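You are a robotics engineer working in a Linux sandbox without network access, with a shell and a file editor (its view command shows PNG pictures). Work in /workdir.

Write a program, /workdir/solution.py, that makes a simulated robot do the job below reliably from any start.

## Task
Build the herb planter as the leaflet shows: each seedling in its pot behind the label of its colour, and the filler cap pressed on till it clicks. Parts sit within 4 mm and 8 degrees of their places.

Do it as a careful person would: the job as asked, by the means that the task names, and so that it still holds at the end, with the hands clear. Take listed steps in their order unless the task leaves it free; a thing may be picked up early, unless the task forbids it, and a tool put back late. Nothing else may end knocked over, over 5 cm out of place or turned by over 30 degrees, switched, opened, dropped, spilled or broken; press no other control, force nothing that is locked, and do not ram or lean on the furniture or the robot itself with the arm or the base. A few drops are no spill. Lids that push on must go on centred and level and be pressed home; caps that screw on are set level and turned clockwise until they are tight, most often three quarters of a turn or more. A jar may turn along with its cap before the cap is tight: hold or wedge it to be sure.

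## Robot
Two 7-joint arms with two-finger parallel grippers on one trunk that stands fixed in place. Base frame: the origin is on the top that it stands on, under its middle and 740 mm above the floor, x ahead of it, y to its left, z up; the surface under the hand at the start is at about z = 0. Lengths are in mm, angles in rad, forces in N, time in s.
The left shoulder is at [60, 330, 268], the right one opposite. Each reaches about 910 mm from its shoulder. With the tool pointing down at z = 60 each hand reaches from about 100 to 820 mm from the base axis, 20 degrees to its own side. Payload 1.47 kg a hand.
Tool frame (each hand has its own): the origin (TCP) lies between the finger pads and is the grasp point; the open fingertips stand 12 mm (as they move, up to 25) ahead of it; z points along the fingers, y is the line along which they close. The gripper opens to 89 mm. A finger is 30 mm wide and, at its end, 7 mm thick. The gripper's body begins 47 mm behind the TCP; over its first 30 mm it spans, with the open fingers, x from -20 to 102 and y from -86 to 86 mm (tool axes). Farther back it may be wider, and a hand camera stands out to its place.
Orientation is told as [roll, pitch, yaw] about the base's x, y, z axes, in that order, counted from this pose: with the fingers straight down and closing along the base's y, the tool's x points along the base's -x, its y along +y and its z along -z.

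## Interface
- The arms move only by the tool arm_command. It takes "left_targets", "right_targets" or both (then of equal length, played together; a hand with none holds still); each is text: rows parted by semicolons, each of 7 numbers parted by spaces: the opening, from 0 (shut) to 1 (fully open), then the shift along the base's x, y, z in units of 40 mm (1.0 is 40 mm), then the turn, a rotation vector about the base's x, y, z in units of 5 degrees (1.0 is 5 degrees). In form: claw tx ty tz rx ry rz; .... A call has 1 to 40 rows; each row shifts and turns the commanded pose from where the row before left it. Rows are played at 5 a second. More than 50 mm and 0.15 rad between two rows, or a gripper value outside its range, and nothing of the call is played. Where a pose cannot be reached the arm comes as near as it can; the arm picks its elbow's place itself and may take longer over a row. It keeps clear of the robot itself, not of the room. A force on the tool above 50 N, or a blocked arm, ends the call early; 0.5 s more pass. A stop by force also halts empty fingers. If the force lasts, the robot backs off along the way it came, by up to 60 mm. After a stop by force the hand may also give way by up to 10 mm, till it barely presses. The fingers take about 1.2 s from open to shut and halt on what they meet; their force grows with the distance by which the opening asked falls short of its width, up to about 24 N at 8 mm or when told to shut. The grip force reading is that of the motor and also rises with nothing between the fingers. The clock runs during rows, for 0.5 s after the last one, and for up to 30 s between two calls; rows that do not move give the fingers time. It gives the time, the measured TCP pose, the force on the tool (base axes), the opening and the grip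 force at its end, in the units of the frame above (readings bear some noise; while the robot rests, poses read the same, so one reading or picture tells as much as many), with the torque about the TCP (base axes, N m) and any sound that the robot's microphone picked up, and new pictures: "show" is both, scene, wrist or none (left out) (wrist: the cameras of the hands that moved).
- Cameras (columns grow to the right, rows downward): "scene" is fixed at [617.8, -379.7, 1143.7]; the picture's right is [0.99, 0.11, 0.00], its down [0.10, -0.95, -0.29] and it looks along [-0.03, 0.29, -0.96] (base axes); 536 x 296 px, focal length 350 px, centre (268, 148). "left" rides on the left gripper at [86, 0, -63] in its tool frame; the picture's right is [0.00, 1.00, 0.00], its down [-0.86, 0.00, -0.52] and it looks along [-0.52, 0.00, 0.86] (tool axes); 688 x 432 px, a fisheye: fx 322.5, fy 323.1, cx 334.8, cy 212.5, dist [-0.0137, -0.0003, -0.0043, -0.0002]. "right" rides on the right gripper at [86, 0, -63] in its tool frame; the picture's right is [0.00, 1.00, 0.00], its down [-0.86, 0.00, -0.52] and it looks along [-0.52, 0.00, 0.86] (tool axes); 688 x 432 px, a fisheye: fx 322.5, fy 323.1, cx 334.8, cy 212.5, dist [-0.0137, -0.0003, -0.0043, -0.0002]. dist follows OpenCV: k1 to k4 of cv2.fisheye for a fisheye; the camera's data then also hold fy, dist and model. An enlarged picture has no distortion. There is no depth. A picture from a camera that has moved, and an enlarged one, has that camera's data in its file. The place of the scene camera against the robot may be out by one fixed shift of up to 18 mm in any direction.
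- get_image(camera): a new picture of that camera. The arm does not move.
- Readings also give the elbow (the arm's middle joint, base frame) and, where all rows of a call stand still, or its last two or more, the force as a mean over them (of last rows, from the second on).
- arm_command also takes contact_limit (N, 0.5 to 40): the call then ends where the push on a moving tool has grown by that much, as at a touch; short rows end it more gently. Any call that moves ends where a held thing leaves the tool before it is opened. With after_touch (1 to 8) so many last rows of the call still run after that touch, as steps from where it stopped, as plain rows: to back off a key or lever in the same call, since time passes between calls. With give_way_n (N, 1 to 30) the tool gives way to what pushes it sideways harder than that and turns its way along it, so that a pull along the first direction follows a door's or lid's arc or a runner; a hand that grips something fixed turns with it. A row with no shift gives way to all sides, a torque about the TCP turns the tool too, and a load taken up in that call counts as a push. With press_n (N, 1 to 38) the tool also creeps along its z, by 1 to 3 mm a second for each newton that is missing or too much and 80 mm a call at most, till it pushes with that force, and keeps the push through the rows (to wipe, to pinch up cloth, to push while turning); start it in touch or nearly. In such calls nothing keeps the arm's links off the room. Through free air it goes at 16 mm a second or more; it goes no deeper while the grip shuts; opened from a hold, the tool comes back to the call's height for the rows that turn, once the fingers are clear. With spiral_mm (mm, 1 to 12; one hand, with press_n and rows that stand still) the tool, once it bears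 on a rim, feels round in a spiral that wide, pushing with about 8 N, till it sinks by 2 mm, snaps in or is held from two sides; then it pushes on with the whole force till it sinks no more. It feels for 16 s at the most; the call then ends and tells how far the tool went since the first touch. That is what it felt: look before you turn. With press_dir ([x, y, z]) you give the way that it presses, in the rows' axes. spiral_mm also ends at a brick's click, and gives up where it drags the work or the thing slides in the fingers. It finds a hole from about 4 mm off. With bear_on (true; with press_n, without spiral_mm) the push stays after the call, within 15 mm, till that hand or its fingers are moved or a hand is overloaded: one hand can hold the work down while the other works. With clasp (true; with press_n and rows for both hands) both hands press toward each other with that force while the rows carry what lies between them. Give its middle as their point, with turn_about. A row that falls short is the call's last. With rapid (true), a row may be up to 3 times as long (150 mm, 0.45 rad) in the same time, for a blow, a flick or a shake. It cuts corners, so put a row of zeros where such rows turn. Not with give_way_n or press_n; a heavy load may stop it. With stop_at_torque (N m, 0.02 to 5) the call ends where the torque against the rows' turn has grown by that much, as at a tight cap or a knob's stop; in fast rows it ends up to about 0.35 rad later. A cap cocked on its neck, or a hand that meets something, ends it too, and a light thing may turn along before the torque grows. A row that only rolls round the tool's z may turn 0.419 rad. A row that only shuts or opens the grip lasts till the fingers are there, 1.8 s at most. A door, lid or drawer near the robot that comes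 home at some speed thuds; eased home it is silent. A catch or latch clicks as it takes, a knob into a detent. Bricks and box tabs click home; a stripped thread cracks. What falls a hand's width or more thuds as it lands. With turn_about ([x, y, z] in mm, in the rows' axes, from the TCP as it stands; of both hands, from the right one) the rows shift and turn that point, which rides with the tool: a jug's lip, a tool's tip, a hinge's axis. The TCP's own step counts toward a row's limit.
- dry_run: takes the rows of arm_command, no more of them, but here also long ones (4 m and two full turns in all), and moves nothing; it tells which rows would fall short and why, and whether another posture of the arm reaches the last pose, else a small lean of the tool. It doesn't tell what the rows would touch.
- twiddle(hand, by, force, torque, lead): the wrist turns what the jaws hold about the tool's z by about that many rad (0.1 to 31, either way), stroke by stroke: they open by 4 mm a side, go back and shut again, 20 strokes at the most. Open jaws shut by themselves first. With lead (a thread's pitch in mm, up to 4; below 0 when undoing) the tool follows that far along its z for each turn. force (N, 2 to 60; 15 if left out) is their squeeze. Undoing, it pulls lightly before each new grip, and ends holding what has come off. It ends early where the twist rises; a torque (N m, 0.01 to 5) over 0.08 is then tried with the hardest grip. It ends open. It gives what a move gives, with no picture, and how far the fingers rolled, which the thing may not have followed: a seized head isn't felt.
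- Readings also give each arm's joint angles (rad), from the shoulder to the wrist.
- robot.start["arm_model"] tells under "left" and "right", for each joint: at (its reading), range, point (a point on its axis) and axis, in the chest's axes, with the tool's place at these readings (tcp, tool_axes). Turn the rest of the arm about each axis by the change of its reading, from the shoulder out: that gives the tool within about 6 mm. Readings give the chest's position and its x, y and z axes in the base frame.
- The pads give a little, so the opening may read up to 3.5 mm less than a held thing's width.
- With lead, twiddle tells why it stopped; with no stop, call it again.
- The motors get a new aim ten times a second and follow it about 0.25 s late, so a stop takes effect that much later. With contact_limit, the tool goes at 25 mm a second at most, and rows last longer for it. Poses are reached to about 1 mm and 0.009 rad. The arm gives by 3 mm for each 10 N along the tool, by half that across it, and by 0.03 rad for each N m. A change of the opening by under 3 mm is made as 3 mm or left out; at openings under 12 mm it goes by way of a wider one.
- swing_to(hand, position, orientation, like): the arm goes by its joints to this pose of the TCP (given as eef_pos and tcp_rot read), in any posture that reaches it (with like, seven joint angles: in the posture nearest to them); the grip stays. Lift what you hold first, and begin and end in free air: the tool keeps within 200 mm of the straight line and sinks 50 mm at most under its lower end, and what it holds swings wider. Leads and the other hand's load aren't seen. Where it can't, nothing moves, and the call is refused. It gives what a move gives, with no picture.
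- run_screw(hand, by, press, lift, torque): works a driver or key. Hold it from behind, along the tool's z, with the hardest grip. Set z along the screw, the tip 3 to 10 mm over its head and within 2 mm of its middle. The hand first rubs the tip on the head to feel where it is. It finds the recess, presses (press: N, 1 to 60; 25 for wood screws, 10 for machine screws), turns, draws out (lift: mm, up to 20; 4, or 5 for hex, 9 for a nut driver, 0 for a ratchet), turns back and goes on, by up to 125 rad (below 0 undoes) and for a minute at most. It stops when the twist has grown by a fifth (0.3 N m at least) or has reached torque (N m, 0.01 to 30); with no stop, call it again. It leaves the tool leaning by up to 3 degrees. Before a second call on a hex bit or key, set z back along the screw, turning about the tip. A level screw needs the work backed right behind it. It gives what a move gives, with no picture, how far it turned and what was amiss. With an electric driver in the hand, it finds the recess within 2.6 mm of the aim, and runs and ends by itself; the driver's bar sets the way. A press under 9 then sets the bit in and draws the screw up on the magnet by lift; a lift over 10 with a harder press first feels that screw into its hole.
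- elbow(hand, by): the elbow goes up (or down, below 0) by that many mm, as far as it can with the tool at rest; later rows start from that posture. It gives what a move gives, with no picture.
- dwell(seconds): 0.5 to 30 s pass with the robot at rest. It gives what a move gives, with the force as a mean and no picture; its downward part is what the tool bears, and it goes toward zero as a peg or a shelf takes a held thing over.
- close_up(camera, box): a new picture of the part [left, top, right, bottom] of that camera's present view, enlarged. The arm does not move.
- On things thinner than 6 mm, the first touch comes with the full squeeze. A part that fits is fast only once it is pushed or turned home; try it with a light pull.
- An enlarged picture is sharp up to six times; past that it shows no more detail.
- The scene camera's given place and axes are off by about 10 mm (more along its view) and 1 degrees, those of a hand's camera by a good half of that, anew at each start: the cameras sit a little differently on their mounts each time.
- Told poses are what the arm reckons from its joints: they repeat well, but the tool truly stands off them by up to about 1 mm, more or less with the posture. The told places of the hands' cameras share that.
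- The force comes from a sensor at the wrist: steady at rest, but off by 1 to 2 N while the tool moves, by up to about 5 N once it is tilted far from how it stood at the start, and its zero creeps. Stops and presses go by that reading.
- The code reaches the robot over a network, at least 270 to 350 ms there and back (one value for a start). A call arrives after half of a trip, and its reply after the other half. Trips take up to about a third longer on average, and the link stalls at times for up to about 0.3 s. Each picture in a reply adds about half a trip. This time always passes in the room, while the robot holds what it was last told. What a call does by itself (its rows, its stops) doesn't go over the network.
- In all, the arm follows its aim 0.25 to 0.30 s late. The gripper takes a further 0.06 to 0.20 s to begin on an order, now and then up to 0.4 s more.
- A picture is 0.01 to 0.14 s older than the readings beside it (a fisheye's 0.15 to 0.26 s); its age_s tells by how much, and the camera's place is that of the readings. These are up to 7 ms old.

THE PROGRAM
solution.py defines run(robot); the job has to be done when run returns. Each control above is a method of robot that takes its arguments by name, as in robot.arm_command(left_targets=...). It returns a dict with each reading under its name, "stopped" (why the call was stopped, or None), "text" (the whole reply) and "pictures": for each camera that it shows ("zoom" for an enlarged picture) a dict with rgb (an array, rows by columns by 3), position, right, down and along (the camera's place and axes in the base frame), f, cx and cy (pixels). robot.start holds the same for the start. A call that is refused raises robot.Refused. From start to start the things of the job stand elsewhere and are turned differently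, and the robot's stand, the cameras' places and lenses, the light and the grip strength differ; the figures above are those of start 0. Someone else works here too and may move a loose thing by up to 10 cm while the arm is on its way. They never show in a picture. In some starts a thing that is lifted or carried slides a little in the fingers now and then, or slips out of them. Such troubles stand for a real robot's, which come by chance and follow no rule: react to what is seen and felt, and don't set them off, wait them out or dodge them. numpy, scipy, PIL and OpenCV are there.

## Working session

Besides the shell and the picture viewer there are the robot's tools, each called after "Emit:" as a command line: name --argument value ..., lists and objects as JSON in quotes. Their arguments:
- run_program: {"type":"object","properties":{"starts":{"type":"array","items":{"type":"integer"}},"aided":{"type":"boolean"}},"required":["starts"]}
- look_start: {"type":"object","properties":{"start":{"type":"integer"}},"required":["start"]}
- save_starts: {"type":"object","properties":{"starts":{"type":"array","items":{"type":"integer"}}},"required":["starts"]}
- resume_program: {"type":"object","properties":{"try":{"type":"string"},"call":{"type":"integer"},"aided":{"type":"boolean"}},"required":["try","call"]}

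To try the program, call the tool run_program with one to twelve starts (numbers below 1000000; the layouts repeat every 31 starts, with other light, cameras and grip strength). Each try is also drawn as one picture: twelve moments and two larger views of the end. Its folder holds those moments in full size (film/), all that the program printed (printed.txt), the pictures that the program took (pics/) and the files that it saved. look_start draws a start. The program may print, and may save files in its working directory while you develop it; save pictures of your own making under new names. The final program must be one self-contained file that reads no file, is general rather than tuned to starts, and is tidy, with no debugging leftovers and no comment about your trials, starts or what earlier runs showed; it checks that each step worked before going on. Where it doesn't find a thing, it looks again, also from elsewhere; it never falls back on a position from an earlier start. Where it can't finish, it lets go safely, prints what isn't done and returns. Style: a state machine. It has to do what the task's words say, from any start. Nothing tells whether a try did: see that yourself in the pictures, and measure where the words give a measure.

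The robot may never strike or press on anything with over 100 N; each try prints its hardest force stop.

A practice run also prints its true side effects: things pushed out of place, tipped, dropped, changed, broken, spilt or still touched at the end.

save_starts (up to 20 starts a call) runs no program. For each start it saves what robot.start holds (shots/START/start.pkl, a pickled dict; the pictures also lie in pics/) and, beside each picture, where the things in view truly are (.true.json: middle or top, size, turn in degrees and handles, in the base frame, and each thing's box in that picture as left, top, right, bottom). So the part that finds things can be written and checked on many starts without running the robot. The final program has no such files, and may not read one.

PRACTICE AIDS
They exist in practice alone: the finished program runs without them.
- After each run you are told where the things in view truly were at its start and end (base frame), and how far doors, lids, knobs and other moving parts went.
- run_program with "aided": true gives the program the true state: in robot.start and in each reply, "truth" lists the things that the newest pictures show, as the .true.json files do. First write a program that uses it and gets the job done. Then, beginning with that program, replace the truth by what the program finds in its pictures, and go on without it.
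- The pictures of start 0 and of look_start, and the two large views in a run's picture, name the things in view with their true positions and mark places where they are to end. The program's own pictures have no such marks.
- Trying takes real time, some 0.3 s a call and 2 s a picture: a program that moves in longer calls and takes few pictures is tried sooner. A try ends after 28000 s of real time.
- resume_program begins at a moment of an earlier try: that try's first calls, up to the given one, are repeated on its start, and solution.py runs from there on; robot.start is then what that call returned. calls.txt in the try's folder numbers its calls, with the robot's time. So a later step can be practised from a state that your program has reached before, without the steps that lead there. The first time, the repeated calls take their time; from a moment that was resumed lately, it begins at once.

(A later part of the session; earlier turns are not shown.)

```bash
cd /workdir; grep -v -e planter -e '> ' runs/010_start11/trace.txt | cut -c1-230 | awk '/plan cloche/{f=1} f' | head -170
```

```text
[200  400s p68] plan cloche [114. -24.  47.] cost 0.1 w 14 take (115.0 -23.6 98.7) r(0.2 -0.7 -165.0) leave (330.0 -269.2 139.0) r(-0.3 0.1 -165.0) [0] 150
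[201  408s p68] travel [114.98 -23.61 183.71] top 183.70842862027354 off 1.6916077446863844 None [-206.0, -297.1, 397.8]
[202  408s p69] look (115.7 -24.0 10.5) r(-0.4 -0.3 0.0) E0.59 C0.84 truth [115.0, -24.0, 50.0] yaw 0.0 tilt 0
[204  410s p70] look (115.7 -23.6 11.0) r(-0.0 0.1 0.0) E0.55 C0.73 truth [115.0, -24.0, 50.0] yaw 0.0 tilt 0
[204  410s p70] both (115.6 -23.6 11.0) r(-0.1 -0.0 0.0)
[206  415s p70] descend 27.3 left 0.3 F [-0.3 -0.3 -0.2]  None
[207  417s p70] shut 14.0 27.9 F [-0.3 -0.4 -0.2] off [ 0.46 -0.19  0.38]
[208  417s p71] held (0.2 -0.2 0.1) r(0.0 -0.2 -0.0) E0.50 C0.71 TRUE-est [-0.8  0.4  1. ] tilt 0/0
[210  419s p72] in hand still E0.44 C0.70 best E0.44 C0.70 (0.0 -0.0 -0.0) r(0.0 0.0 0.0) w 14.0 27.5 TRUE-est [-0.3  0.1  1. ] tilt 0/0
[212  424s p73] in hand still E0.42 C0.73 best E0.42 C0.73 (0.0 -0.0 0.0) r(0.0 0.0 0.0) w 14.0 28.6 TRUE-est [-0.1  0.4  1.2] tilt 0/0
[212  424s p73] miss [ -0.08  -0.11 -37.11] askew 0.4
[214  427s p74] in hand still E0.43 C0.69 best E0.43 C0.69 (-0.0 0.0 -0.0) r(-0.0 0.0 -0.0) w 14.0 27.9 TRUE-est [-0.1  0.1  1.1] tilt 0/0
[214  427s p74] miss [0.05 0.14 0.29] askew 0.5
[216  433s p74] descend 21.4 left 3.3 F [-1.2  0.   4.3]  None
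[216  433s p74] insert early 0.0 short 0.8
[219  437s p75] check (0.5 0.5 1.3) r(-0.5 0.1 0.0) E0.61 C0.87 truth [330.0, -269.0, 88.0] yaw 0.0 tilt 0
[220  437s p75] plan cloche [147. 119.  48.] cost 0.2 w 14 take (147.1 118.3 99.7) r(-0.6 0.0 -105.0) leave (399.9 -269.8 138.9) r(-0.2 0.6 -105.1) [0] 375
[222  444s p76] look (146.9 119.0 10.1) r(0.6 -0.0 -0.0) E0.61 C0.56 truth [147.0, 118.0, 50.0] yaw -30.0 tilt 0
[224  447s p77] look (147.5 119.6 12.3) r(-0.5 -0.1 -0.0) E0.57 C0.36 truth [147.0, 118.0, 50.0] yaw -30.0 tilt 0
[224  447s p77] both (147.4 119.6 12.2) r(-0.1 -0.1 -0.0)
[226  452s p77] descend 25.6 left -0.0 F [-0.5 -0.4 -0.1]  None
[227  454s p77] shut 14.0 27.9 F [-0.2 -0.1 -0.1] off [ 0.26 -0.01 -0.02]
[228  454s p78] held (1.6 0.1 0.2) r(0.1 -0.7 -0.0) E0.51 C0.04 TRUE-est [-1.8 -0.1  2.2] tilt 0/0
[230  456s p79] in hand still E0.43 C0.03 best E0.43 C0.03 (-0.0 0.0 0.0) r(0.0 0.0 -0.0) w 14.0 28.2 TRUE-est [-2.1  0.4  2.4] tilt 0/0
[232  462s p80] in hand still E0.34 C0.66 best E0.43 C0.69 (-4.9 -0.0 2.9) r(0.4 2.2 0.0) w 14.0 28.1 TRUE-est [-1.8  0.   1.5] tilt 1/0
[232  462s p80] miss [  0.57   0.78 -40.06] askew 0.5
[234  465s p81] in hand still E0.50 C0.68 best E0.50 C0.68 (-0.0 0.0 -0.0) r(-0.0 0.0 0.0) w 14.0 27.7 TRUE-est [-1.2 -0.2  2.1] tilt 1/0
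[234  465s p81] miss [-0.36 -0.64  0.67] askew 0.5
[236  471s p81] descend 21.8 left 5.1 F [-0.5  0.8  0.8] stopped in row 11 (right hand): the force on the tool changed by as mu None
[237  488s p81] spiral [-1.44 -1.13  1.17] [ 1.8 -1.1  7.5] None 611, 0.297, 0.848, -1.381] | right_elbow: [14.9, -272.1, 556.9] | right joints allow a turn about the tool's z of: [5.061, -1.92] | the right tool went since the fir
[237  488s p81] insert early 0.0 short 1.2
[240  492s p82] check (-0.7 0.0 2.3) r(-0.4 -0.5 0.0) E0.60 C0.76 truth [399.0, -271.0, 88.0] yaw -25.0 tilt 0
[241  492s p82] plan cloche [ 122. -213.   45.] cost 2.3 w 14 take (127.1 -206.9 99.6) r(-1.6 -30.7 -119.2) leave (474.0 -262.9 142.4) r(-0.1 -30.2 -120.3) [0] 96
[243  498s p83] look (119.3 -214.4 3.7) r(-1.5 0.9 0.0) E0.57 C0.68 truth [118.0, -216.0, 40.0] yaw -52.0 tilt 0
[245  501s p84] look (118.4 -215.0 1.6) r(-2.3 1.5 0.0) E0.50 C0.62 truth [118.0, -216.0, 40.0] yaw -52.0 tilt 0
[245  501s p84] both (118.0 -215.6 0.3) r(-1.5 1.1 0.0)
[247  506s p84] descend 32.6 left 0.0 F [-0.4  0.   0.1]  None
[248  508s p84] shut 14.0 27.8 F [-0.6  0.2  0.7] off [0.09 0.35 0.22]
[249  508s p85] held (-0.2 0.3 -0.8) r(0.2 0.3 -0.1) E0.45 C0.03 TRUE-est [-1.1  0.5  1.1] tilt 0/2
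[251  510s p86] in hand still E0.46 C0.03 best E0.46 C0.03 (0.0 -0.0 0.0) r(0.0 0.0 0.0) w 14.0 27.5 TRUE-est [-1.   0.3  1.2] tilt 0/2
[253  516s p87] in hand still E0.38 C0.14 best E0.38 C0.14 (-0.0 -0.0 0.0) r(0.0 0.0 -0.0) w 14.0 28.7 TRUE-est [-1.2  0.2  1.3] tilt 2/0
[253  516s p87] miss [  0.58  -0.62 -39.66] askew 0.5
[255  518s p88] in hand still E0.38 C0.16 best E0.38 C0.16 (-0.0 0.0 0.0) r(-0.0 0.0 -0.0) w 14.0 28.0 TRUE-est [-0.4 -0.2  1.1] tilt 2/0
[255  518s p88] miss [-0.25  0.06 -0.2 ] askew 0.5
[257  524s p88] descend 22.0 left 3.6 F [-0.3 -0.2  0.5] stopped in row 11 (right hand): the force on the tool changed by as mu None
[257  524s p88] insert early 0.0 short 1.1
[260  528s p89] check (0.2 -0.4 1.2) r(0.4 -0.3 -0.0) E0.56 C0.78 truth [470.0, -271.0, 88.0] yaw -52.0 tilt 0
[261  528s p89] plan green label [ 692. -118.   31.] cost 1.1 w 38 take (692.2 -120.6 63.1) r(0.1 9.9 -90.3) leave (330.0 -323.6 100.7) r(0.1 10.0 -90.1) [0] 17
[263  534s p90] look (692.0 -118.6 10.3) r(0.7 -0.1 0.0) E0.45 C0.83 truth [692.0, -119.0, 31.0] yaw 0.0 tilt 0
[265  537s p91] look (692.4 -120.6 8.7) r(-1.5 -0.5 -0.1) E0.62 C0.85 truth [692.0, -119.0, 31.0] yaw 0.0 tilt 0
[265  537s p91] both (692.3 -120.9 7.9) r(-1.3 -0.5 -0.0)
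[267  541s p91] descend 30.0 left -0.5 F [-0.5 -0.3 -0.1]  None
[268  544s p91] shut 38.1 27.4 F [-0.4 -0.4  0.2] off [ 0.7  -0.45 -0.34]
[269  544s p92] held (-0.4 0.2 0.0) r(0.3 -0.2 -0.3) E0.37 C0.86 TRUE-est [ 1.7 -0.4 -1.8] tilt 1/1
[271  546s p93] in hand still E0.55 C0.85 best E0.55 C0.85 (-0.0 0.0 -0.0) r(-0.0 0.0 0.0) w 38.1 27.7 TRUE-est [ 1.7  0.  -1.6] tilt 1/1
[273  552s p94] in hand still E0.56 C0.85 best E0.56 C0.85 (-0.0 -0.0 0.0) r(-0.0 0.0 -0.0) w 38.1 27.0 TRUE-est [ 1.7 -0.5 -2. ] tilt 2/0
[273  552s p94] miss [-1.11  1.97 -7.07] askew 0.8
[275  554s p95] in hand still E0.52 C0.84 best E0.52 C0.84 (-0.0 -0.0 0.0) r(0.0 0.0 0.0) w 38.1 27.2 TRUE-est [ 1.8 -0.2 -2.2] tilt 2/0
[275  554s p95] miss [-0.29  0.42  0.15] askew 0.4
[277  559s p95] descend 21.6 left 12.5 F [-0.7 -0.3  0.5] stopped in row 8 (right hand): the force on the tool changed by as muc None
[278  565s p95] spiral [-0.04  2.66 -3.97] [-0.6 -0.3  0.6] stopped in row 5 (right hand): it sank and bears again, or is held from two sides; the commanded pose is now the measured one .712, -2.269] | the right tool went since th
[278  565s p95] insert early 0.0 short -4.0
[281  569s p96] check (-0.6 1.5 -1.8) r(-4.4 -0.4 -0.8) E0.53 C0.67 truth [329.0, -314.0, 69.0] yaw -1.0 tilt 3
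[282  569s p96] plan purple label [692.  72.  31.] cost 3.7 w 38 take (692.4 64.8 64.7) r(0.0 29.5 -89.4) leave (400.0 -327.8 103.1) r(-0.3 30.2 -90.4) [0] 4
[283  576s p96] travel [692.41  64.84 149.67] top 169.943350140518 off 0.9937587794135953 None [282.2, -164.0, 376.1]
[284  576s p97] look (691.9 67.1 9.7) r(-4.1 -0.2 0.1) E0.60 C0.80 truth [692.0, 71.0, 31.0] yaw 0.0 tilt 0
[286  578s p98] look (692.2 67.6 8.7) r(-3.8 -0.6 -0.8) E0.56 C0.60 truth [692.0, 71.0, 31.0] yaw 0.0 tilt 0
[286  578s p98] both (692.2 67.4 8.0) r(-3.6 -0.6 -0.5)
[288  583s p98] descend 28.6 left 0.1 F [-0.7 -0.2 -0.2]  None
[289  585s p98] shut 38.1 27.8 F [-0.5 -0.3  0.2] off [0.22 0.01 0.47]
[290  585s p99] held (-0.2 0.7 0.3) r(0.0 -0.6 -0.1) E0.39 C0.57 TRUE-est [ 2.9  0.1 -0.8] tilt 0/4
[292  587s p100] in hand still E0.44 C0.58 best E0.44 C0.58 (-0.0 0.0 -0.0) r(-0.0 0.0 0.0) w 38.1 27.7 TRUE-est [ 2.7 -0.2 -0.6] tilt 0/4
[294  594s p101] in hand still E0.37 C0.85 best E0.37 C0.85 (0.0 -0.0 0.0) r(-0.0 0.0 -0.0) w 38.1 27.9 TRUE-est [ 3.1  0.1 -0.9] tilt 4/0
[294  594s p101] miss [ 1.02 -0.37 -9.42] askew 0.5
[296  596s p102] in hand still E0.38 C0.82 best E0.38 C0.82 (-0.0 -0.0 0.0) r(-0.0 0.0 0.0) w 38.1 27.6 TRUE-est [ 2.7  0.4 -1.1] tilt 4/0
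[296  596s p102] miss [-0.57  0.08 -0.24] askew 0.4
[298  601s p102] descend 21.7 left 14.8 F [-0.5 -0.2  0.3] stopped in row 6 (right hand): the force on the tool changed by as muc None
[299  606s p102] spiral [-1.87  3.66 -1.92] [-1.  -0.4  0.7] stopped in row 5 (right hand): it sank and bears again, or is held from two sides; the commanded pose is now the measured one .236, -2.094] | the right tool went since t
[299  606s p102] insert early 0.0 short -1.9
[302  610s p103] check (-1.6 -0.4 -0.3) r(-6.9 -0.6 -0.2) E0.57 C0.87 truth [398.0, -315.0, 69.0] yaw 0.0 tilt 5
[305  617s p104] check (-1.5 6.3 0.1) r(2.1 -0.3 -0.1) E0.62 C0.69 truth [398.0, -315.0, 69.0] yaw 0.0 tilt 5
[308  623s p105] check (-2.1 5.2 0.8) r(1.8 0.4 -0.2) E0.61 C0.71 truth [398.0, -315.0, 69.0] yaw 0.0 tilt 5
[312  632s p106] plan purple label [ 398. -315.   69.] cost 0.6 w 38 take (398.5 -316.2 99.4) r(0.5 -2.0 89.7) leave (400.2 -319.7 98.6) r(0.1 -0.2 89.9) [0] 19
[314  640s p107] look (398.5 -311.7 47.0) r(4.5 -0.6 -0.5) E0.54 C0.54 truth [398.0, -315.0, 69.0] yaw 0.0 tilt 5
[316  643s p108] look (398.1 -310.0 46.2) r(5.5 -0.5 -0.6) E0.65 C0.77 truth [398.0, -315.0, 69.0] yaw 0.0 tilt 5
[316  643s p108] both (398.2 -310.9 46.8) r(5.2 -0.5 -0.6)
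[318  647s p108] descend 28.4 left -0.5 F [-0.3 -0.3  0. ]  None
[319  649s p108] shut 38.1 28.7 F [-0.6 -0.3  0.3] off [ 0.49 -0.07 -0.25]
[320  649s p109] held (-0.6 0.1 0.1) r(0.1 -0.0 -0.0) E0.42 C0.36 TRUE-est [ 2.  -0.3 -1.5] tilt 5/5
[322  652s p110] in hand still E0.68 C0.33 best E0.68 C0.33 (0.0 -0.0 0.0) r(0.0 0.0 -0.0) w 38.1 28.0 TRUE-est [ 2.2  0.2 -1.4] tilt 5/5
[324  655s p111] in hand still E0.59 C0.44 best E0.59 C0.44 (0.0 -0.0 0.0) r(-0.0 0.0 0.0) w 38.1 27.7 TRUE-est [ 1.4 -0.1 -1.2] tilt 1/1
[324  655s p111] miss [ 0.01 -0.53 -8.09] askew 0.6
[326  657s p112] in hand still E0.60 C0.44 best E0.60 C0.44 (0.0 0.0 0.0) r(0.0 0.0 -0.0) w 38.1 27.9 TRUE-est [ 1.6  0.1 -1.6] tilt 1/1
[326  657s p112] miss [-0.26  0.26 -0.55] askew 0.7
[328  663s p112] descend 21.9 left 1.1 F [-0.5 -0.3  0.6] stopped in row 11 (right hand): the force on the tool changed by as mu None
[328  663s p112] insert early 0.0 short -1.4
[331  667s p113] check (-0.1 1.2 -1.1) r(1.3 0.2 1.0) E0.57 C0.53 truth [400.0, -321.0, 69.0] yaw 1.0 tilt 0
[332  667s p113] plan yellow label [692. -24.  31.] cost 1.9 w 38 take (692.0 -28.2 64.5) r(0.4 18.7 -90.2) leave (470.1 -325.5 102.2) r(0.0 20.1 -90.2) [0] 13
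[333  676s p113] travel [692.01 -28.23 149.5 ] top 167.9185947152999 off 2.448209745468888 None [278.1, -194.1, 418.9]
[334  676s p114] look (692.1 -24.5 8.7) r(0.3 0.4 180.0) E0.66 C0.85 truth [692.0, -24.0, 31.0] yaw 0.0 tilt 0
[336  679s p115] look (692.1 -24.7 7.4) r(-0.1 0.3 -179.8) E0.61 C0.90 truth [692.0, -24.0, 31.0] yaw 0.0 tilt 0
[336  679s p115] both (692.1 -24.7 7.3) r(-0.2 0.4 -179.9)
[338  684s p115] descend 29.4 left -0.0 F [-0.5 -0.4  0. ]  None
[339  686s p115] shut 38.1 26.8 F [-0.4  0.3  0.1] off [-0.37 -0.09  0.37]
[340  686s p116] held (-0.4 0.2 -0.0) r(-0.2 -0.4 0.2) E0.49 C0.83 TRUE-est [ 1.6  0.7 -2.3] tilt 1/1
[342  688s p117] in hand still E0.65 C0.88 best E0.65 C0.88 (-0.0 -0.0 0.0) r(0.0 0.0 0.0) w 38.1 26.9 TRUE-est [ 1.2  0.3 -2.5] tilt 1/1
[344  694s p118] in hand still E0.63 C0.94 best E0.63 C0.94 (0.0 0.0 -0.0) r(-0.0 0.0 0.0) w 38.1 27.5 TRUE-est [ 1.2  0.4 -2.2] tilt 1/0
[344  694s p118] miss [-0.91 -0.47 -9.09] askew 0.7
[346  696s p119] in hand still E0.56 C0.95 best E0.56 C0.95 (0.0 0.0 -0.0) r(0.0 0.0 -0.0) w 38.1 26.4 TRUE-est [ 1.7  0.3 -2.2] tilt 1/0
[346  696s p119] miss [-0.26  0.23 -0.1 ] askew 0.7
[348  702s p119] descend 21.7 left 0.7 F [-0.9 -0.1  2.6]  None
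[348  702s p119] insert early 0.0 short -1.8
[351  706s p120] check (-0.1 1.2 -0.1) r(-1.5 0.1 0.1) E0.59 C0.96 truth [470.0, -322.0, 69.0] yaw 0.0 tilt 4
[352  706s p120] plan gauge [765.  27.  48.] cost 1.9 w 15 take (757.3 24.3 92.6) r(-1.0 30.5 -165.5) leave (521.4 -260.2 102.7) r(-0.8 30.1 -165.5) [0] 57
[353  713s p120] travel [757.3   24.34 178.19] top 178.19048911136457 off 1.144122451387052 None [242.0, -129.0, 391.1]
[354  713s p121] look (765.7 25.3 8.6) r(-0.7 -0.6 -0.0) E0.61 C0.40 truth [765.0, 26.0, 48.0] yaw 0.0 tilt 0
[356  715s p122] look (765.5 26.3 8.3) r(0.3 -0.8 -0.0) E0.63 C0.64 truth [765.0, 26.0, 48.0] yaw 0.0 tilt 0
[356  715s p122] both (765.7 26.0 8.1) r(0.1 -0.9 -0.0)
[358  721s p122] descend 35.5 left 0.4 F [-0.5  0.   0. ]  None
[359  722s p122] shut 14.8 28.1 F [-0.4  0.   0. ] off [ 0.05 -0.24  0.58]
[360  722s p123] held (0.1 0.0 -0.2) r(0.0 -0.1 0.0) E0.47 C0.60 TRUE-est [ 0.9  0.2 -1.7] tilt 0/1
[362  725s p124] in hand still E0.70 C0.63 best E0.70 C0.63 (-0.0 0.0 -0.0) r(-0.0 0.0 0.0) w 14.8 28.0 TRUE-est [ 1.   0.4 -1.5] tilt 0/1
[364  730s p125] in hand still E0.60 C0.89 best E0.60 C0.89 (-0.0 -0.0 -0.0) r(-0.0 0.0 0.0) w 14.8 27.4 TRUE-est [ 1.2  0.4 -1.9] tilt 1/1
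[364  730s p125] miss [-0.85  0.16 -9.14] askew 0.6
[366  733s p126] in hand still E0.65 C0.89 best E0.65 C0.89 (0.0 0.0 0.0) r(0.0 0.0 0.0) w 14.8 27.7 TRUE-est [ 1.   0.8 -1.6] tilt 1/1
[366  733s p126] miss [ 0.39  0.05 -0.21] askew 0.8
[368  741s p126] descend 47.7 left 0.7 F [-2.5 -0.3  3.8]  None
[368  741s p126] insert early 0.0 short -1.8
[371  745s p127] check (1.6 0.3 0.6) r(0.1 -0.5 -0.0) E0.61 C0.60 truth [529.0, -258.0, 58.0] yaw 0.0 tilt 0
[372  745s p127] plan cap [765. -73.  20.] cost 1.7 w 26 take (760.2 -73.4 48.4) r(0.1 19.9 -180.0) leave (524.9 -301.9 89.3) r(0.2 19.0 135.0) [0] 46
[373  751s p127] travel [760.18 -73.42 133.45] top 170.4899703884989 off 0.5453145045014045 None [264.0, -147.0, 384.9]
[374  751s p128] look (764.6 -73.9 10.4) r(0.1 0.4 -0.0) E0.87 C0.94 truth [765.0, -74.0, 20.0] yaw 0.0 tilt 0
[376  754s p129] look (764.0 -74.1 9.3) r(0.2 0.8 0.0) E0.81 C0.95 truth [765.0, -74.0, 20.0] yaw 0.0 tilt 0
[376  754s p129] both (764.1 -74.0 9.5) r(0.2 0.8 -0.0)
[378  758s p129] descend 23.9 left -0.5 F [-0.2 -0.1 -0.1]  None
[379  760s p129] shut 26.0 27.8 F [-0.2  0.  -0.1] off [ 0.07 -0.44 -0.44]
[380  760s p130] held (-0.2 -0.0 0.0) r(0.0 0.2 0.0) E0.74 C0.94 TRUE-est [ 1.1 -0.2 -0.7] tilt 0/1
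[382  762s p131] in hand still E0.78 C0.91 best E0.78 C0.91 (0.0 0.0 -0.0) r(0.0 0.0 0.0) w 26.0 27.6 TRUE-est [ 1.  -0.2 -0.7] tilt 0/1
[384  767s p132] in hand still E0.77 C0.91 best E0.77 C0.91 (0.0 0.0 0.0) r(0.0 0.0 0.0) w 26.0 28.0 TRUE-est [ 1.  -0.2 -0.8] tilt 1/1
[384  767s p132] miss [ -0.28   0.9  -10.26] askew 0.7
[386  770s p133] in hand still E0.77 C0.93 best E0.77 C0.93 (-0.0 0.0 0.0) r(-0.0 0.0 0.0) w 26.0 27.6 TRUE-est [ 1.  -0.4  0. ] tilt 1/1
[386  770s p133] miss [ 0.07 -0.28 -0.78] askew 1.2
[388  775s p133] descend 15.1 left 5.8 F [-0.7  0.2  0.8] stopped in row 8 (right hand): the force on the tool changed by as muc None
[389  782s p133] spiral [-1.47  1.79  3.13] [ 0.4 -0.7  0.9] stopped in row 5 (right hand): it sank and bears again, or is held from two sides; the commanded pose is now the measured one [2.793, -4.363] | the right tool went since
[389  782s p133] insert early 0.0 short 3.1
[392  786s p134] in hand still E0.75 C0.91 best E0.75 C0.91 (-0.0 -0.0 0.0) r(-0.0 0.0 0.0) w 26.0 27.8 TRUE-est [ 0.9  0.2 -0.7] tilt 1/2
[392  786s p134] miss [-0.54  1.54 -9.36] askew 0.2
[394  788s p135] in hand still E0.74 C0.92 best E0.74 C0.92 (0.0 -0.0 0.0) r(0.0 0.0 -0.0) w 26.0 27.5 TRUE-est [ 0.7 -0.3 -0.4] tilt 1/2
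[394  788s p135] miss [-0.31 -0.17  0.21] askew 0.4
[396  793s p135] descend 15.0 left 6.2 F [-0.8  0.   1. ] stopped in row 8 (right hand): the force on the tool changed by as muc None
[397  801s p135] spiral [ 2.51 -0.32  3.58] [-1.1 -0.6  1.2] stopped in row 5 (right hand): it sank and bears again, or is held from two sides; the commanded pose is now the measured one [2.967, -4.189] | the right tool went since
[397  801s p135] insert early 0.0 short 3.6
[400  805s p136] in hand still E0.72 C0.91 best E0.72 C0.91 (0.0 -0.0 0.0) r(0.0 0.0 -0.0) w 26.0 27.7 TRUE-est [0.7 0.3 0.3] tilt 1/2
[400  805s p136] miss [ 1.57 -0.02 -9.14] askew 0.3
[402  807s p137] in hand still E0.74 C0.92 best E0.74 C0.92 (0.0 0.0 -0.0) r(-0.0 0.0 0.0) w 26.0 27.8 TRUE-est [ 0.2 -0.3 -0.2] tilt 1/2
[402  807s p137] miss [-0.23 -0.17 -0.56] askew 0.3
[404  812s p137] descend 14.8 left 6.6 F [-0.6 -0.4  1. ] stopped in row 7 (right hand): the force on the tool changed by as muc None
[405  819s p137] spiral [-2.53 -0.67  4.13] [ 1.3 -0.3  0.7] stopped in row 5 (right hand): it sank and bears again, or is held from two sides; the commanded pose is now the measured one 2.967, -4.363] | the right tool went since 
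[405  819s p137] insert early 0.0 short 4.1
[408  822s p138] in hand still E0.71 C0.91 best E0.71 C0.91 (0.0 -0.0 0.0) r(0.0 0.0 -0.0) w 26.0 27.9 TRUE-est [ 1.3 -0.4 -0. ] tilt 1/2
[408  822s p138] miss [-1.74 -0.41 -9.78] askew 0.3
[410  825s p139] in hand still E0.76 C0.91 best E0.76 C0.91 (0.0 0.0 -0.0) r(0.0 0.0 -0.0) w 26.0 27.9 TRUE-est [ 1.2  0.  -0.1] tilt 1/2
[410  825s p139] miss [ 0.27 -0.45  0.1 ] askew 0.3
[412  830s p139] descend 15.5 left 7.1 F [-0.7  0.   1.3] stopped in row 8 (right hand): the force on the tool changed by as muc None
[413  837s p139] spiral [ 0.2  -1.01  3.27] [ 1.7 -0.1 -1.1] stopped in row 5 (right hand): it sank and bears again, or is held from two sides; the commanded pose is now the measured one ] | the right tool went since the first tou
[413  837s p139] insert early 0.0 short 3.3
[416  840s p140] in hand still E0.55 C0.89 best E0.79 C0.91 (-2.8 0.0 0.3) r(-0.1 5.2 -0.0) w 26.0 28.4 TRUE-est [ 1.5  0.4 -0.8] tilt 4/3
[416  840s p140] SLID
[416  840s p140] miss [-0.26  1.48 -7.8 ] askew 5.5
[418  842s p141] in hand still E0.61 C0.90 best E0.77 C0.91 (-1.8 -0.0 -0.1) r(-0.1 4.0 -0.0) w 26.0 27.6 TRUE-est [ 1.9 -0.5 -0.6] tilt 3/3
```

```bash
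cd /workdir; cat runs/010_start0/trace.txt | cut -c1-400 | sed 's/np.float64//g'
```

```text
[  0    0s p0] > prepare
[  3   10s p0] > survey
[ 21   40s p6] search deck 1 []
[ 24   65s p7] search deck 1 [(array([427.,  44.,  26.]), 1, (0.48))]
[ 24   65s p7] > calibrate
[ 39  102s p12] calibration views [(0.36), (0.38), (0.61), (0.37), (0.35), (0.31), (0.42), (0.35), (0.28), (0.25), (0.35), (0.36)] 1
[ 39  102s p12] > calibrate
[ 54  136s p17] calibration views [(0.36), (0.38), (0.61), (0.37), (0.35), (0.31), (0.42), (0.35), (0.28), (0.25), (0.35), (0.36), (0.34), (0.27), (0.25), (0.36), (0.36)] 1
[ 54  136s p17] > calibrate
[ 69  171s p22] calibration views [(0.31), (0.42), (0.35), (0.28), (0.25), (0.35), (0.36), (0.34), (0.27), (0.25), (0.36), (0.36), (0.34), (0.28), (0.25), (0.36), (0.36)] 1
[ 69  171s p22] > calibrate
[ 84  206s p27] calibration views [(0.35), (0.36), (0.34), (0.27), (0.25), (0.36), (0.36), (0.34), (0.28), (0.25), (0.36), (0.36), (0.34), (0.28), (0.25), (0.36), (0.36)] 0
[ 84  206s p27] Cannot go on: the camera cannot be calibrated on the deck
[ 84  206s p27] > let_go
[ 84  206s p27] > leave
[ 85  213s p27] Not done: trough, deck, pot, pot, pot, green seedling, purple seedling, yellow seedling, cloche, cloche, cloche, green label, purple label, yellow label, gauge, cap, the cap's click
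[ 85  213s p27] calls 85 clock 213.2 cpu 44
```

```bash
cd /workdir; grep -v -e planter -e '> ' runs/010_start7/trace.txt | cut -c1-200 | sed 's/np.float64//g' | awk '/plan green seedling/{f=1} f' | head -150
```

```text
[137  300s p46] plan green seedling [620. -24.  44.] cost 0.4 w 32 take (619.6 -24.0 68.9) r(-0.1 -0.1 -165.0) leave (341.5 -258.0 84.7) r(0.0 -0.3 -165.3) [0] 147
[139  306s p47] look (619.3 -23.9 8.8) r(-0.1 0.2 0.0) E0.83 C0.88 truth [620.0, -24.0, 44.0] yaw 0.0 tilt 0
[141  309s p48] look (619.4 -24.0 8.6) r(0.1 0.2 -0.0) E0.83 C0.89 truth [620.0, -24.0, 44.0] yaw 0.0 tilt 0
[141  309s p48] both (619.3 -24.0 8.4) r(0.0 0.1 -0.0)
[143  314s p48] descend 45.7 left 0.1 F [-0.2 -0.2 -0.3]  None
[144  316s p48] shut 29.6 1.7 F [ 0.  -0.3  0.1] off [-0.9  -0.51  0.32]
[145  316s p49] held (-0.4 0.1 -0.6) r(0.1 0.2 0.0) E0.80 C0.45 TRUE-est [ 0.5  0.5 -1.6] tilt 0/0
[147  318s p50] in hand still E0.81 C0.47 best E0.81 C0.47 (0.0 0.0 0.0) r(-0.0 0.0 -0.0) w 29.6 1.7 TRUE-est [ 0.2 -0.4 -2.3] tilt 0/0
[149  324s p51] in hand still E0.66 C0.75 best E0.72 C0.74 (0.8 0.0 -1.1) r(0.1 0.1 0.1) w 29.6 1.4 TRUE-est [ 1.5  0.7 -1.8] tilt 0/0
[149  324s p51] miss [-0.11 -0.43 -9.12] askew 0.3
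[151  326s p52] in hand still E0.69 C0.75 best E0.73 C0.73 (0.8 0.0 -1.1) r(0.0 0.0 0.0) w 29.6 1.1 TRUE-est [ 1.2  0.8 -1.7] tilt 0/0
[151  326s p52] miss [ 0.56  0.58 -0.79] askew 0.5
[153  334s p52] descend 39.1 left -0.5 F [-0.1  0.3  0. ]  None
[153  334s p52] insert early 1.3 short -0.5
[156  338s p53] check (1.6 0.1 0.3) r(-0.3 -0.0 -0.0) E0.70 C0.81 truth [343.0, -259.0, 60.0] yaw 3.0 tilt 0
[157  338s p53] plan purple seedling [ 619. -118.   44.] cost 0.5 w 32 take (619.3 -118.4 68.6) r(0.0 -0.3 -150.0) leave (411.2 -258.8 85.3) r(-0.2 0.3 -150.0) [0] 170
[159  344s p54] look (618.7 -118.7 8.9) r(-0.1 0.3 -0.0) E0.85 C0.91 truth [620.0, -119.0, 44.0] yaw 0.0 tilt 0
[161  347s p55] look (618.6 -118.5 9.0) r(-0.1 0.2 -0.0) E0.86 C0.84 truth [620.0, -119.0, 44.0] yaw 0.0 tilt 0
[161  347s p55] both (618.6 -118.6 9.0) r(-0.1 0.3 -0.0)
[163  352s p55] descend 44.8 left 0.1 F [-0.2 -0.1 -0.2]  None
[164  354s p55] shut 29.6 1.8 F [-0.3 -0.1  0.1] off [ 0.43 -1.    0.23]
[165  354s p56] held (-0.1 -0.1 -0.1) r(-0.1 0.3 -0.0) E0.87 C0.35 TRUE-est [ 0.8  0.5 -1. ] tilt 0/0
[167  357s p57] in hand still E0.84 C0.37 best E0.84 C0.37 (-0.0 0.0 0.0) r(0.0 0.0 0.0) w 29.1 1.7 TRUE-est [ 1.2  0.6 -0.9] tilt 0/0
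[169  361s p58] in hand still E0.69 C0.55 best E0.71 C0.55 (-0.1 -0.1 0.1) r(-0.1 0.4 -0.1) w 29.1 2.0 TRUE-est [ 0.9  1.4 -1.6] tilt 0/0
[169  361s p58] miss [ -0.02  -0.9  -10.14] askew 0.9
[171  364s p59] in hand still E0.72 C0.55 best E0.72 C0.55 (0.0 -0.0 -0.0) r(-0.0 0.0 0.0) w 29.1 1.5 TRUE-est [ 1.3  1.1 -1.2] tilt 0/0
[171  364s p59] miss [0.18 0.48 0.61] askew 0.2
[173  371s p59] descend 39.3 left -0.0 F [-1.7  0.1  2.1]  None
[173  371s p59] insert early 2.1 short -0.0
[176  375s p60] check (0.4 0.6 0.2) r(0.1 0.2 -0.0) E0.64 C0.84 truth [413.0, -259.0, 60.0] yaw -1.0 tilt 0
[177  375s p60] plan yellow seedling [620.  70.  43.] cost 1.0 w 32 take (617.7 69.7 70.2) r(-0.0 10.1 -165.0) leave (479.1 -260.7 85.5) r(0.2 9.5 -165.3) [0] 99
[179  381s p61] look (619.7 70.9 8.8) r(0.2 0.1 0.0) E0.79 C0.78 truth [620.0, 71.0, 44.0] yaw 0.0 tilt 0
[181  384s p62] look (619.7 70.9 9.2) r(0.1 0.2 0.0) E0.80 C0.79 truth [620.0, 71.0, 44.0] yaw 0.0 tilt 0
[181  384s p62] both (619.7 70.9 9.2) r(0.1 0.2 0.0)
[183  389s p62] descend 44.9 left -0.4 F [-0.1  0.1 -0.8]  None
[184  392s p62] shut 30.4 2.3 F [-0.2  0.1 -0.3] off [-0.43 -0.8  -0.13]
[185  392s p63] held (-0.3 0.2 0.2) r(0.1 -0.0 0.0) E0.75 C0.64 TRUE-est [ 0.3 -0.1 -0.8] tilt 0/0
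[187  394s p64] in hand still E0.79 C0.65 best E0.79 C0.65 (0.0 0.0 0.0) r(-0.0 0.0 0.0) w 29.6 0.8 TRUE-est [ 0.  -0.2 -0.6] tilt 0/0
[189  399s p65] in hand still E0.72 C0.72 best E0.72 C0.72 (0.0 -0.0 -0.0) r(0.0 0.0 0.0) w 29.6 1.1 TRUE-est [ 1.3  0.7 -1.3] tilt 0/1
[189  399s p65] miss [ 0.55 -0.37 -7.07] askew 0.9
[191  402s p66] in hand still E0.71 C0.73 best E0.71 C0.73 (-0.0 -0.0 0.0) r(0.0 0.0 -0.0) w 29.6 1.0 TRUE-est [ 1.4 -0.  -1.1] tilt 1/0
[191  402s p66] miss [ 0.16  0.27 -0.21] askew 0.5
[193  409s p66] descend 39.4 left -0.8 F [-0.3  0.1 -0.5]  None
[193  409s p66] insert early 1.9 short -0.8
[196  413s p67] check (1.3 -0.7 -0.3) r(-1.2 -0.6 0.0) E0.67 C0.64 truth [482.0, -260.0, 60.0] yaw 1.0 tilt 0
[197  413s p67] plan cloche [116. -24.  49.] cost 0.1 w 14 take (115.9 -23.1 100.7) r(-0.2 -1.0 -105.0) leave (341.5 -259.8 140.1) r(-0.2 0.8 -105.2) [0] 147
[199  421s p68] look (116.7 -24.8 8.0) r(-0.3 -1.2 0.0) E0.60 C0.79 truth [115.0, -24.0, 50.0] yaw 0.0 tilt 0
[201  424s p69] look (116.5 -25.0 7.9) r(-0.1 -1.3 0.0) E0.59 C0.69 truth [115.0, -24.0, 50.0] yaw 0.0 tilt 0
[201  424s p69] both (116.6 -24.9 7.8) r(-0.1 -1.3 0.0)
[203  428s p69] descend 28.3 left -0.3 F [-0.2  0.1 -0.1]  None
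[204  431s p69] shut 14.1 28.0 F [-0.3  0.3  4.6] off [0.   0.84 2.53]
[205  431s p70] held (-0.7 0.5 -0.8) r(-0.3 0.4 -0.0) E0.52 C0.10 TRUE-est [ 0.6 -0.3 -2.2] tilt 1/1
[207  433s p71] in hand still E0.44 C0.14 best E0.44 C0.14 (-0.0 0.0 0.0) r(-0.0 0.0 0.0) w 14.1 28.0 TRUE-est [ 0.7 -0.3 -2.4] tilt 1/1
[209  438s p72] in hand still E0.37 C0.80 best E0.48 C0.76 (-0.1 0.1 -0.7) r(0.8 0.7 -0.0) w 14.1 27.5 TRUE-est [ 1.   0.  -2.7] tilt 1/1
[209  438s p72] miss [ -0.83   0.43 -40.05] askew 0.7
[211  441s p73] in hand still E0.40 C0.73 best E0.46 C0.72 (0.2 0.6 -0.6) r(1.0 0.4 -0.0) w 14.1 27.9 TRUE-est [ 0.2  0.6 -2.6] tilt 0/0
[211  441s p73] miss [-0.05 -0.33 -0.52] askew 0.2
[213  447s p73] descend 22.1 left -0.2 F [-0.3  0.2 -0.6]  None
[213  447s p73] insert early 0.0 short -2.7
[216  451s p74] check (0.8 1.0 0.3) r(-0.4 -0.3 0.0) E0.63 C0.79 truth [342.0, -258.0, 88.0] yaw -2.0 tilt 0
[247  451s p74] plan cloche [ 117. -118.   52.] cost 1.0 w 14 take (118.6 -115.4 104.9) r(-0.3 -10.8 -120.0) leave (413.0 -256.6 141.1) r(-0.3 -10.0 -120.3) [0] 231
[249  469s p75] look (115.9 -117.9 12.1) r(-0.9 -0.1 0.0) E0.63 C0.74 truth [115.0, -119.0, 50.0] yaw 0.0 tilt 0
[251  472s p76] look (115.7 -117.0 12.7) r(-1.5 0.9 -0.0) E0.59 C0.59 truth [115.0, -119.0, 50.0] yaw 0.0 tilt 0
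[251  472s p76] both (115.7 -117.4 12.2) r(-1.3 0.5 -0.0)
[253  476s p76] descend 27.6 left -0.0 F [-0.7  0.   0.4]  None
[254  478s p76] shut 14.1 28.0 F [-0.4  0.   0.6] off [-0.07 -0.96  0.08]
[255  478s p77] held (1.6 0.2 -0.5) r(0.6 -0.8 -0.1) E0.53 C0.06 TRUE-est [-2.2 -0.2  2.7] tilt 0/2
[257  481s p78] in hand still E0.47 C0.09 best E0.47 C0.09 (0.0 0.0 -0.0) r(0.0 0.0 -0.0) w 14.1 28.0 TRUE-est [-1.9 -0.4  2.5] tilt 0/2
[259  486s p79] in hand still E0.45 C0.56 best E0.51 C0.60 (-4.1 -0.3 2.2) r(-0.0 2.6 0.0) w 14.1 27.9 TRUE-est [-2.1  0.6  2.8] tilt 2/0
[259  486s p79] miss [  0.81  -1.52 -39.73] askew 0.3
[261  489s p80] in hand still E0.53 C0.44 best E0.53 C0.44 (-0.0 -0.0 0.0) r(-0.0 0.0 -0.0) w 14.1 27.9 TRUE-est [-1.5  0.1  2.3] tilt 2/1
[261  489s p80] miss [ 0.07 -0.19 -0.54] askew 0.3
[263  494s p80] descend 20.9 left 5.5 F [-0.5  0.   0.6] stopped in row 11 (right hand): the force on the tool changed by as mu None
[264  512s p80] spiral [ 2.8  -0.1   1.26] [-3.3  2.6  8.6] None 2.436, 0.126, 0.974, -0.934] | right_elbow: [54.9, -261.1, 557.9] | right joints allow a turn about the tool's z of: [4.712, -2.269] | 
[264  512s p80] insert early 0.0 short 1.3
[267  516s p81] check (2.5 -0.7 2.6) r(-0.4 0.5 -0.0) E0.66 C0.81 truth [414.0, -261.0, 88.0] yaw 4.0 tilt 0
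[270  522s p82] check (2.3 -1.5 -0.2) r(-0.4 -0.5 0.0) E0.62 C0.86 truth [414.0, -261.0, 88.0] yaw 4.0 tilt 0
[361  522s p82] detour left cloche cost 2.7 w 14 take (97.4 157.1 98.8) r(3.5 -20.9 88.5) leave (224.5 -126.4 104.3) r(0.0 -30.0 90.0)
[369  609s p84] calibration views [(0.77), (0.63)] 0
[369  609s p84] search deck 1 [(array([ 434., -275.,   31.]), 5, (0.53))]
[371  617s p84] travel [ 408.31 -253.13  159.96] top 284.59353042425647 off 2.056028780054144 None [236.0, 212.0, 476.9]
[374  621s p85] travel [ 412.71 -256.83  264.8 ] top 264.8035067670153 off 2.3141200728911167 None [219.1, 224.1, 496.1]
[375  621s p86] calibration views [(0.57), (0.56), (0.55), (0.56)] 4
[375  621s p86] calibrated (436.6 -276.2 25.8) r(-2.2 -5.0 0.8) 0.58 mount (-0.0 -0.7 0.8) r(0.5 -0.1 -0.2) [0.98 1.   1.02]
[468  627s p86] detour left cloche cost 2.7 w 14 take (97.4 157.1 98.8) r(3.5 -20.9 88.5) leave (224.5 -126.4 104.3) r(0.0 -30.0 90.0)
[472  708s p87] look (94.9 154.0 3.3) r(-5.1 0.9 -0.0) E0.60 C0.57 truth [95.0, 155.0, 44.0] yaw -78.0 tilt 11
[474  711s p88] look (90.1 148.0 4.8) r(-8.5 0.5 -0.0) E0.17 C0.00 truth [150.0, 175.0, 40.0] yaw -45.0 tilt 0
[474  711s p88] search cloche 1 []
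[478  720s p89] search cloche 1 [(array([148., 174.,  35.]), 0, (0.68))]
[480  726s p89] travel [105.56 103.99 199.06] top 199.06040658216148 off 2.096632601581239 None [-142.7, 475.9, 430.1]
[484  730s p90] plan cloche [148. 174.  35.] cost 0.3 w 14 take (147.8 174.6 86.3) r(0.2 -0.2 180.0) leave (471.9 -258.8 121.7) r(0.3 5.3 165.7) [0] 340
[486  738s p91] look (150.1 175.6 -1.0) r(0.0 -0.1 0.0) E0.63 C0.65 truth [150.0, 175.0, 40.0] yaw -45.0 tilt 0
[488  740s p92] look (151.1 175.4 1.6) r(0.1 1.0 0.0) E0.64 C0.56 truth [150.0, 175.0, 40.0] yaw -45.0 tilt 0
[488  740s p92] both (150.8 175.4 1.1) r(0.0 0.6 0.0)
[490  745s p92] descend 25.0 left 0.0 F [-0.1  0.1 -0.5]  None
[491  747s p92] shut 14.1 28.0 F [-0.1  0.  -0.5] off [-0.92 -0.4   0.02]
[492  747s p93] held (1.4 0.1 0.3) r(0.2 -0.6 -0.0) E0.61 C0.72 TRUE-est [-1.   0.4  1.1] tilt 0/1
[494  750s p94] in hand still E0.57 C0.72 best E0.57 C0.72 (0.0 -0.0 -0.0) r(-0.0 0.0 -0.0) w 14.1 28.2 TRUE-est [-1.6  0.2  1.3] tilt 0/1
[496  756s p95] in hand still E0.55 C0.87 best E0.55 C0.87 (0.0 0.0 0.0) r(-0.0 0.0 0.0) w 14.1 28.0 TRUE-est [ 0.1 -0.   1.4] tilt 6/5
[496  756s p95] search deck 1 [(array([ 447., -281.,   13.]), 4, (0.42))]
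[496  756s p95] miss [-77.69 -35.03 -59.93] askew 6.5
[498  761s p96] in hand still E0.22 C0.70 best E0.47 C0.82 (-16.2 -0.9 12.0) r(-2.3 18.6 -0.0) w 14.1 28.2 TRUE-est [ 5.8  1.7 -0.2] tilt 14/4
[498  761s p96] SLID
[498  761s p96] search deck 1 []
[501  767s p97] search deck 1 []
[504  773s p98] search deck 1 []
[507  782s p99] search deck 1 []
[510  791s p100] search deck 1 [(array([ 350., -274.,   10.]), 2, (0.42))]
[511  796s p100] travel [ 409.75 -264.3   163.93] top 297.07706662506433 off 35.02387668111934 stopped in row 13 (right hand): the force on the tool passed its limit at 50 N (the readings are from aft
[512  796s p101] in hand still E0.15 C0.23 best E0.26 C0.20 (0.3 0.5 0.0) r(0.3 2.7 -0.1) w 14.7 28.0 TRUE-est [-7.7 -5.9 -6.8] tilt 26/7
[513  800s p101] travel [ 409.75 -264.3   163.93] top 199.01058439273143 off 15.520280596287883 None [82.2, -294.0, 563.0]
[514  800s p102] in hand still E0.14 C0.05 best E0.24 C0.02 (-2.0 -0.9 3.4) r(-0.2 0.3 0.0) w 15.2 27.5 TRUE-est [-4.1 -7.6 -8.2] tilt 29/2
[515  803s p102] travel [ 409.75 -264.3   163.93] top 176.9669064806751 off 14.936068018142883 stopped in row 6 (right hand): the force on the tool passed its limit at 51 N (the readings are from afte
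[516  803s p103] in hand still E0.12 C0.07 best E0.21 C0.11 (-13.3 -0.9 15.8) r(0.1 17.3 -0.1) w 15.2 28.0 TRUE-est [-4.2 -8.3 -7.2] tilt 29/2
[517  806s p103] travel [ 409.75 -264.3   163.93] top 176.92517546653417 off 13.446116114326198 None [81.9, -294.0, 563.2]
[518  806s p104] in hand still E0.09 C0.08 best E0.25 C0.11 (-8.8 -0.4 16.1) r(0.6 13.4 -0.2) w 15.2 27.8 TRUE-est [-4.9 -9.1 -7.5] tilt 30/2
[519  809s p104] travel [ 409.75 -264.3   163.93] top 175.39589886433083 off 13.554712304564966 stopped in row 6 (right hand): the force on the tool passed its limit at 50 N (the readings are from aft
[520  809s p105] in hand still E0.10 C0.05 best E0.22 C0.10 (-11.3 -1.4 18.7) r(0.3 16.5 -0.1) w 15.2 27.7 TRUE-est [ -4.1 -10.1  -7.2] tilt 30/2
[521  812s p105] travel [ 409.75 -264.3   163.93] top 175.92083093913945 off 12.511860067743896 None [81.9, -295.2, 563.1]
[522  812s p106] in hand still E0.09 C0.12 best E0.23 C0.18 (-11.4 -1.4 18.5) r(-0.2 16.5 0.1) w 15.2 27.8 TRUE-est [-5.5 -9.8 -7.1] tilt 31/2
[523  816s p106] travel [ 409.75 -264.3   163.93] top 174.5776707744978 off 10.794459136325196 None [84.1, -296.9, 563.0]
[524  816s p107] in hand still E0.05 C0.04 best E0.23 C0.09 (-8.8 -0.4 18.1) r(0.9 14.3 -0.4) w 15.7 28.1 TRUE-est [ -4.8 -11.5  -7.7] tilt 33/2
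[525  819s p107] travel [ 409.75 -264.3   163.93] top 173.00072437234192 off 10.459339749042746 stopped in row 6 (right hand): the force on the tool passed its limit at 61 N (the readings are from aft
[526  819s p108] in hand still E-0.01 C0.06 best E0.23 C0.13 (-9.3 -1.0 17.8) r(1.5 15.5 -0.6) w 15.7 28.0 TRUE-est [ -5.  -12.2  -7.4] tilt 33/3
[527  822s p108] travel [ 409.75 -264.3   163.93] top 173.66350422836447 off 9.42526233667241 None [82.1, -296.2, 563.2]
[528  822s p109] in hand still E0.02 C0.05 best E0.27 C0.11 (-7.7 -0.4 17.1) r(1.1 13.5 -0.4) w 15.7 28.1 TRUE-est [ -5.2 -12.   -7.6] tilt 34/2
[529  825s p109] travel [ 409.75 -264.3   163.93] top 172.1384662444051 off 11.125683471342938 None [83.0, -295.8, 563.1]
[530  825s p110] in hand still E-0.04 C0.05 best E0.19 C0.15 (-5.1 -1.5 11.9) r(0.4 12.0 -0.1) w 15.7 27.8 TRUE-est [ -5.  -12.6  -8.1] tilt 33/3
[531  828s p110] travel [ 409.75 -264.3   163.93] top 173.03409316587326 off 11.649612818305329 stopped in row 6 (right hand): the force on the tool passed its limit at 62 N (the readings are from aft
[532  828s p111] in hand still E0.06 C0.04 best E0.24 C0.12 (-8.8 -0.3 18.3) r(1.3 14.3 -0.5) w 15.7 27.8 TRUE-est [ -4.7 -10.7  -7.3] tilt 31/3
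[533  831s p111] travel [ 409.75 -264.3   163.93] top 174.9663232015716 off 9.992362411740459 None [83.1, -297.9, 562.8]
[534  831s p112] in hand still E0.07 C0.05 best E0.25 C0.12 (-7.9 0.3 17.0) r(1.1 13.3 -0.4) w 15.7 27.7 TRUE-est [ -5.2 -12.1  -7.6] tilt 34/2
[534  831s p112] Cannot go on: the cloche cannot be brought to its place
[535  833s p112] descend 73.2 left 74.0 F [ 1.  -1.1  5.4] stopped in row 2 (right hand): the force on the tool changed by as muc None
[537  838s p112] Not done: cloche, green label, purple label, yellow label, gauge, cap, the cap's click
[537  838s p112] calls 537 clock 837.5 cpu 189
```

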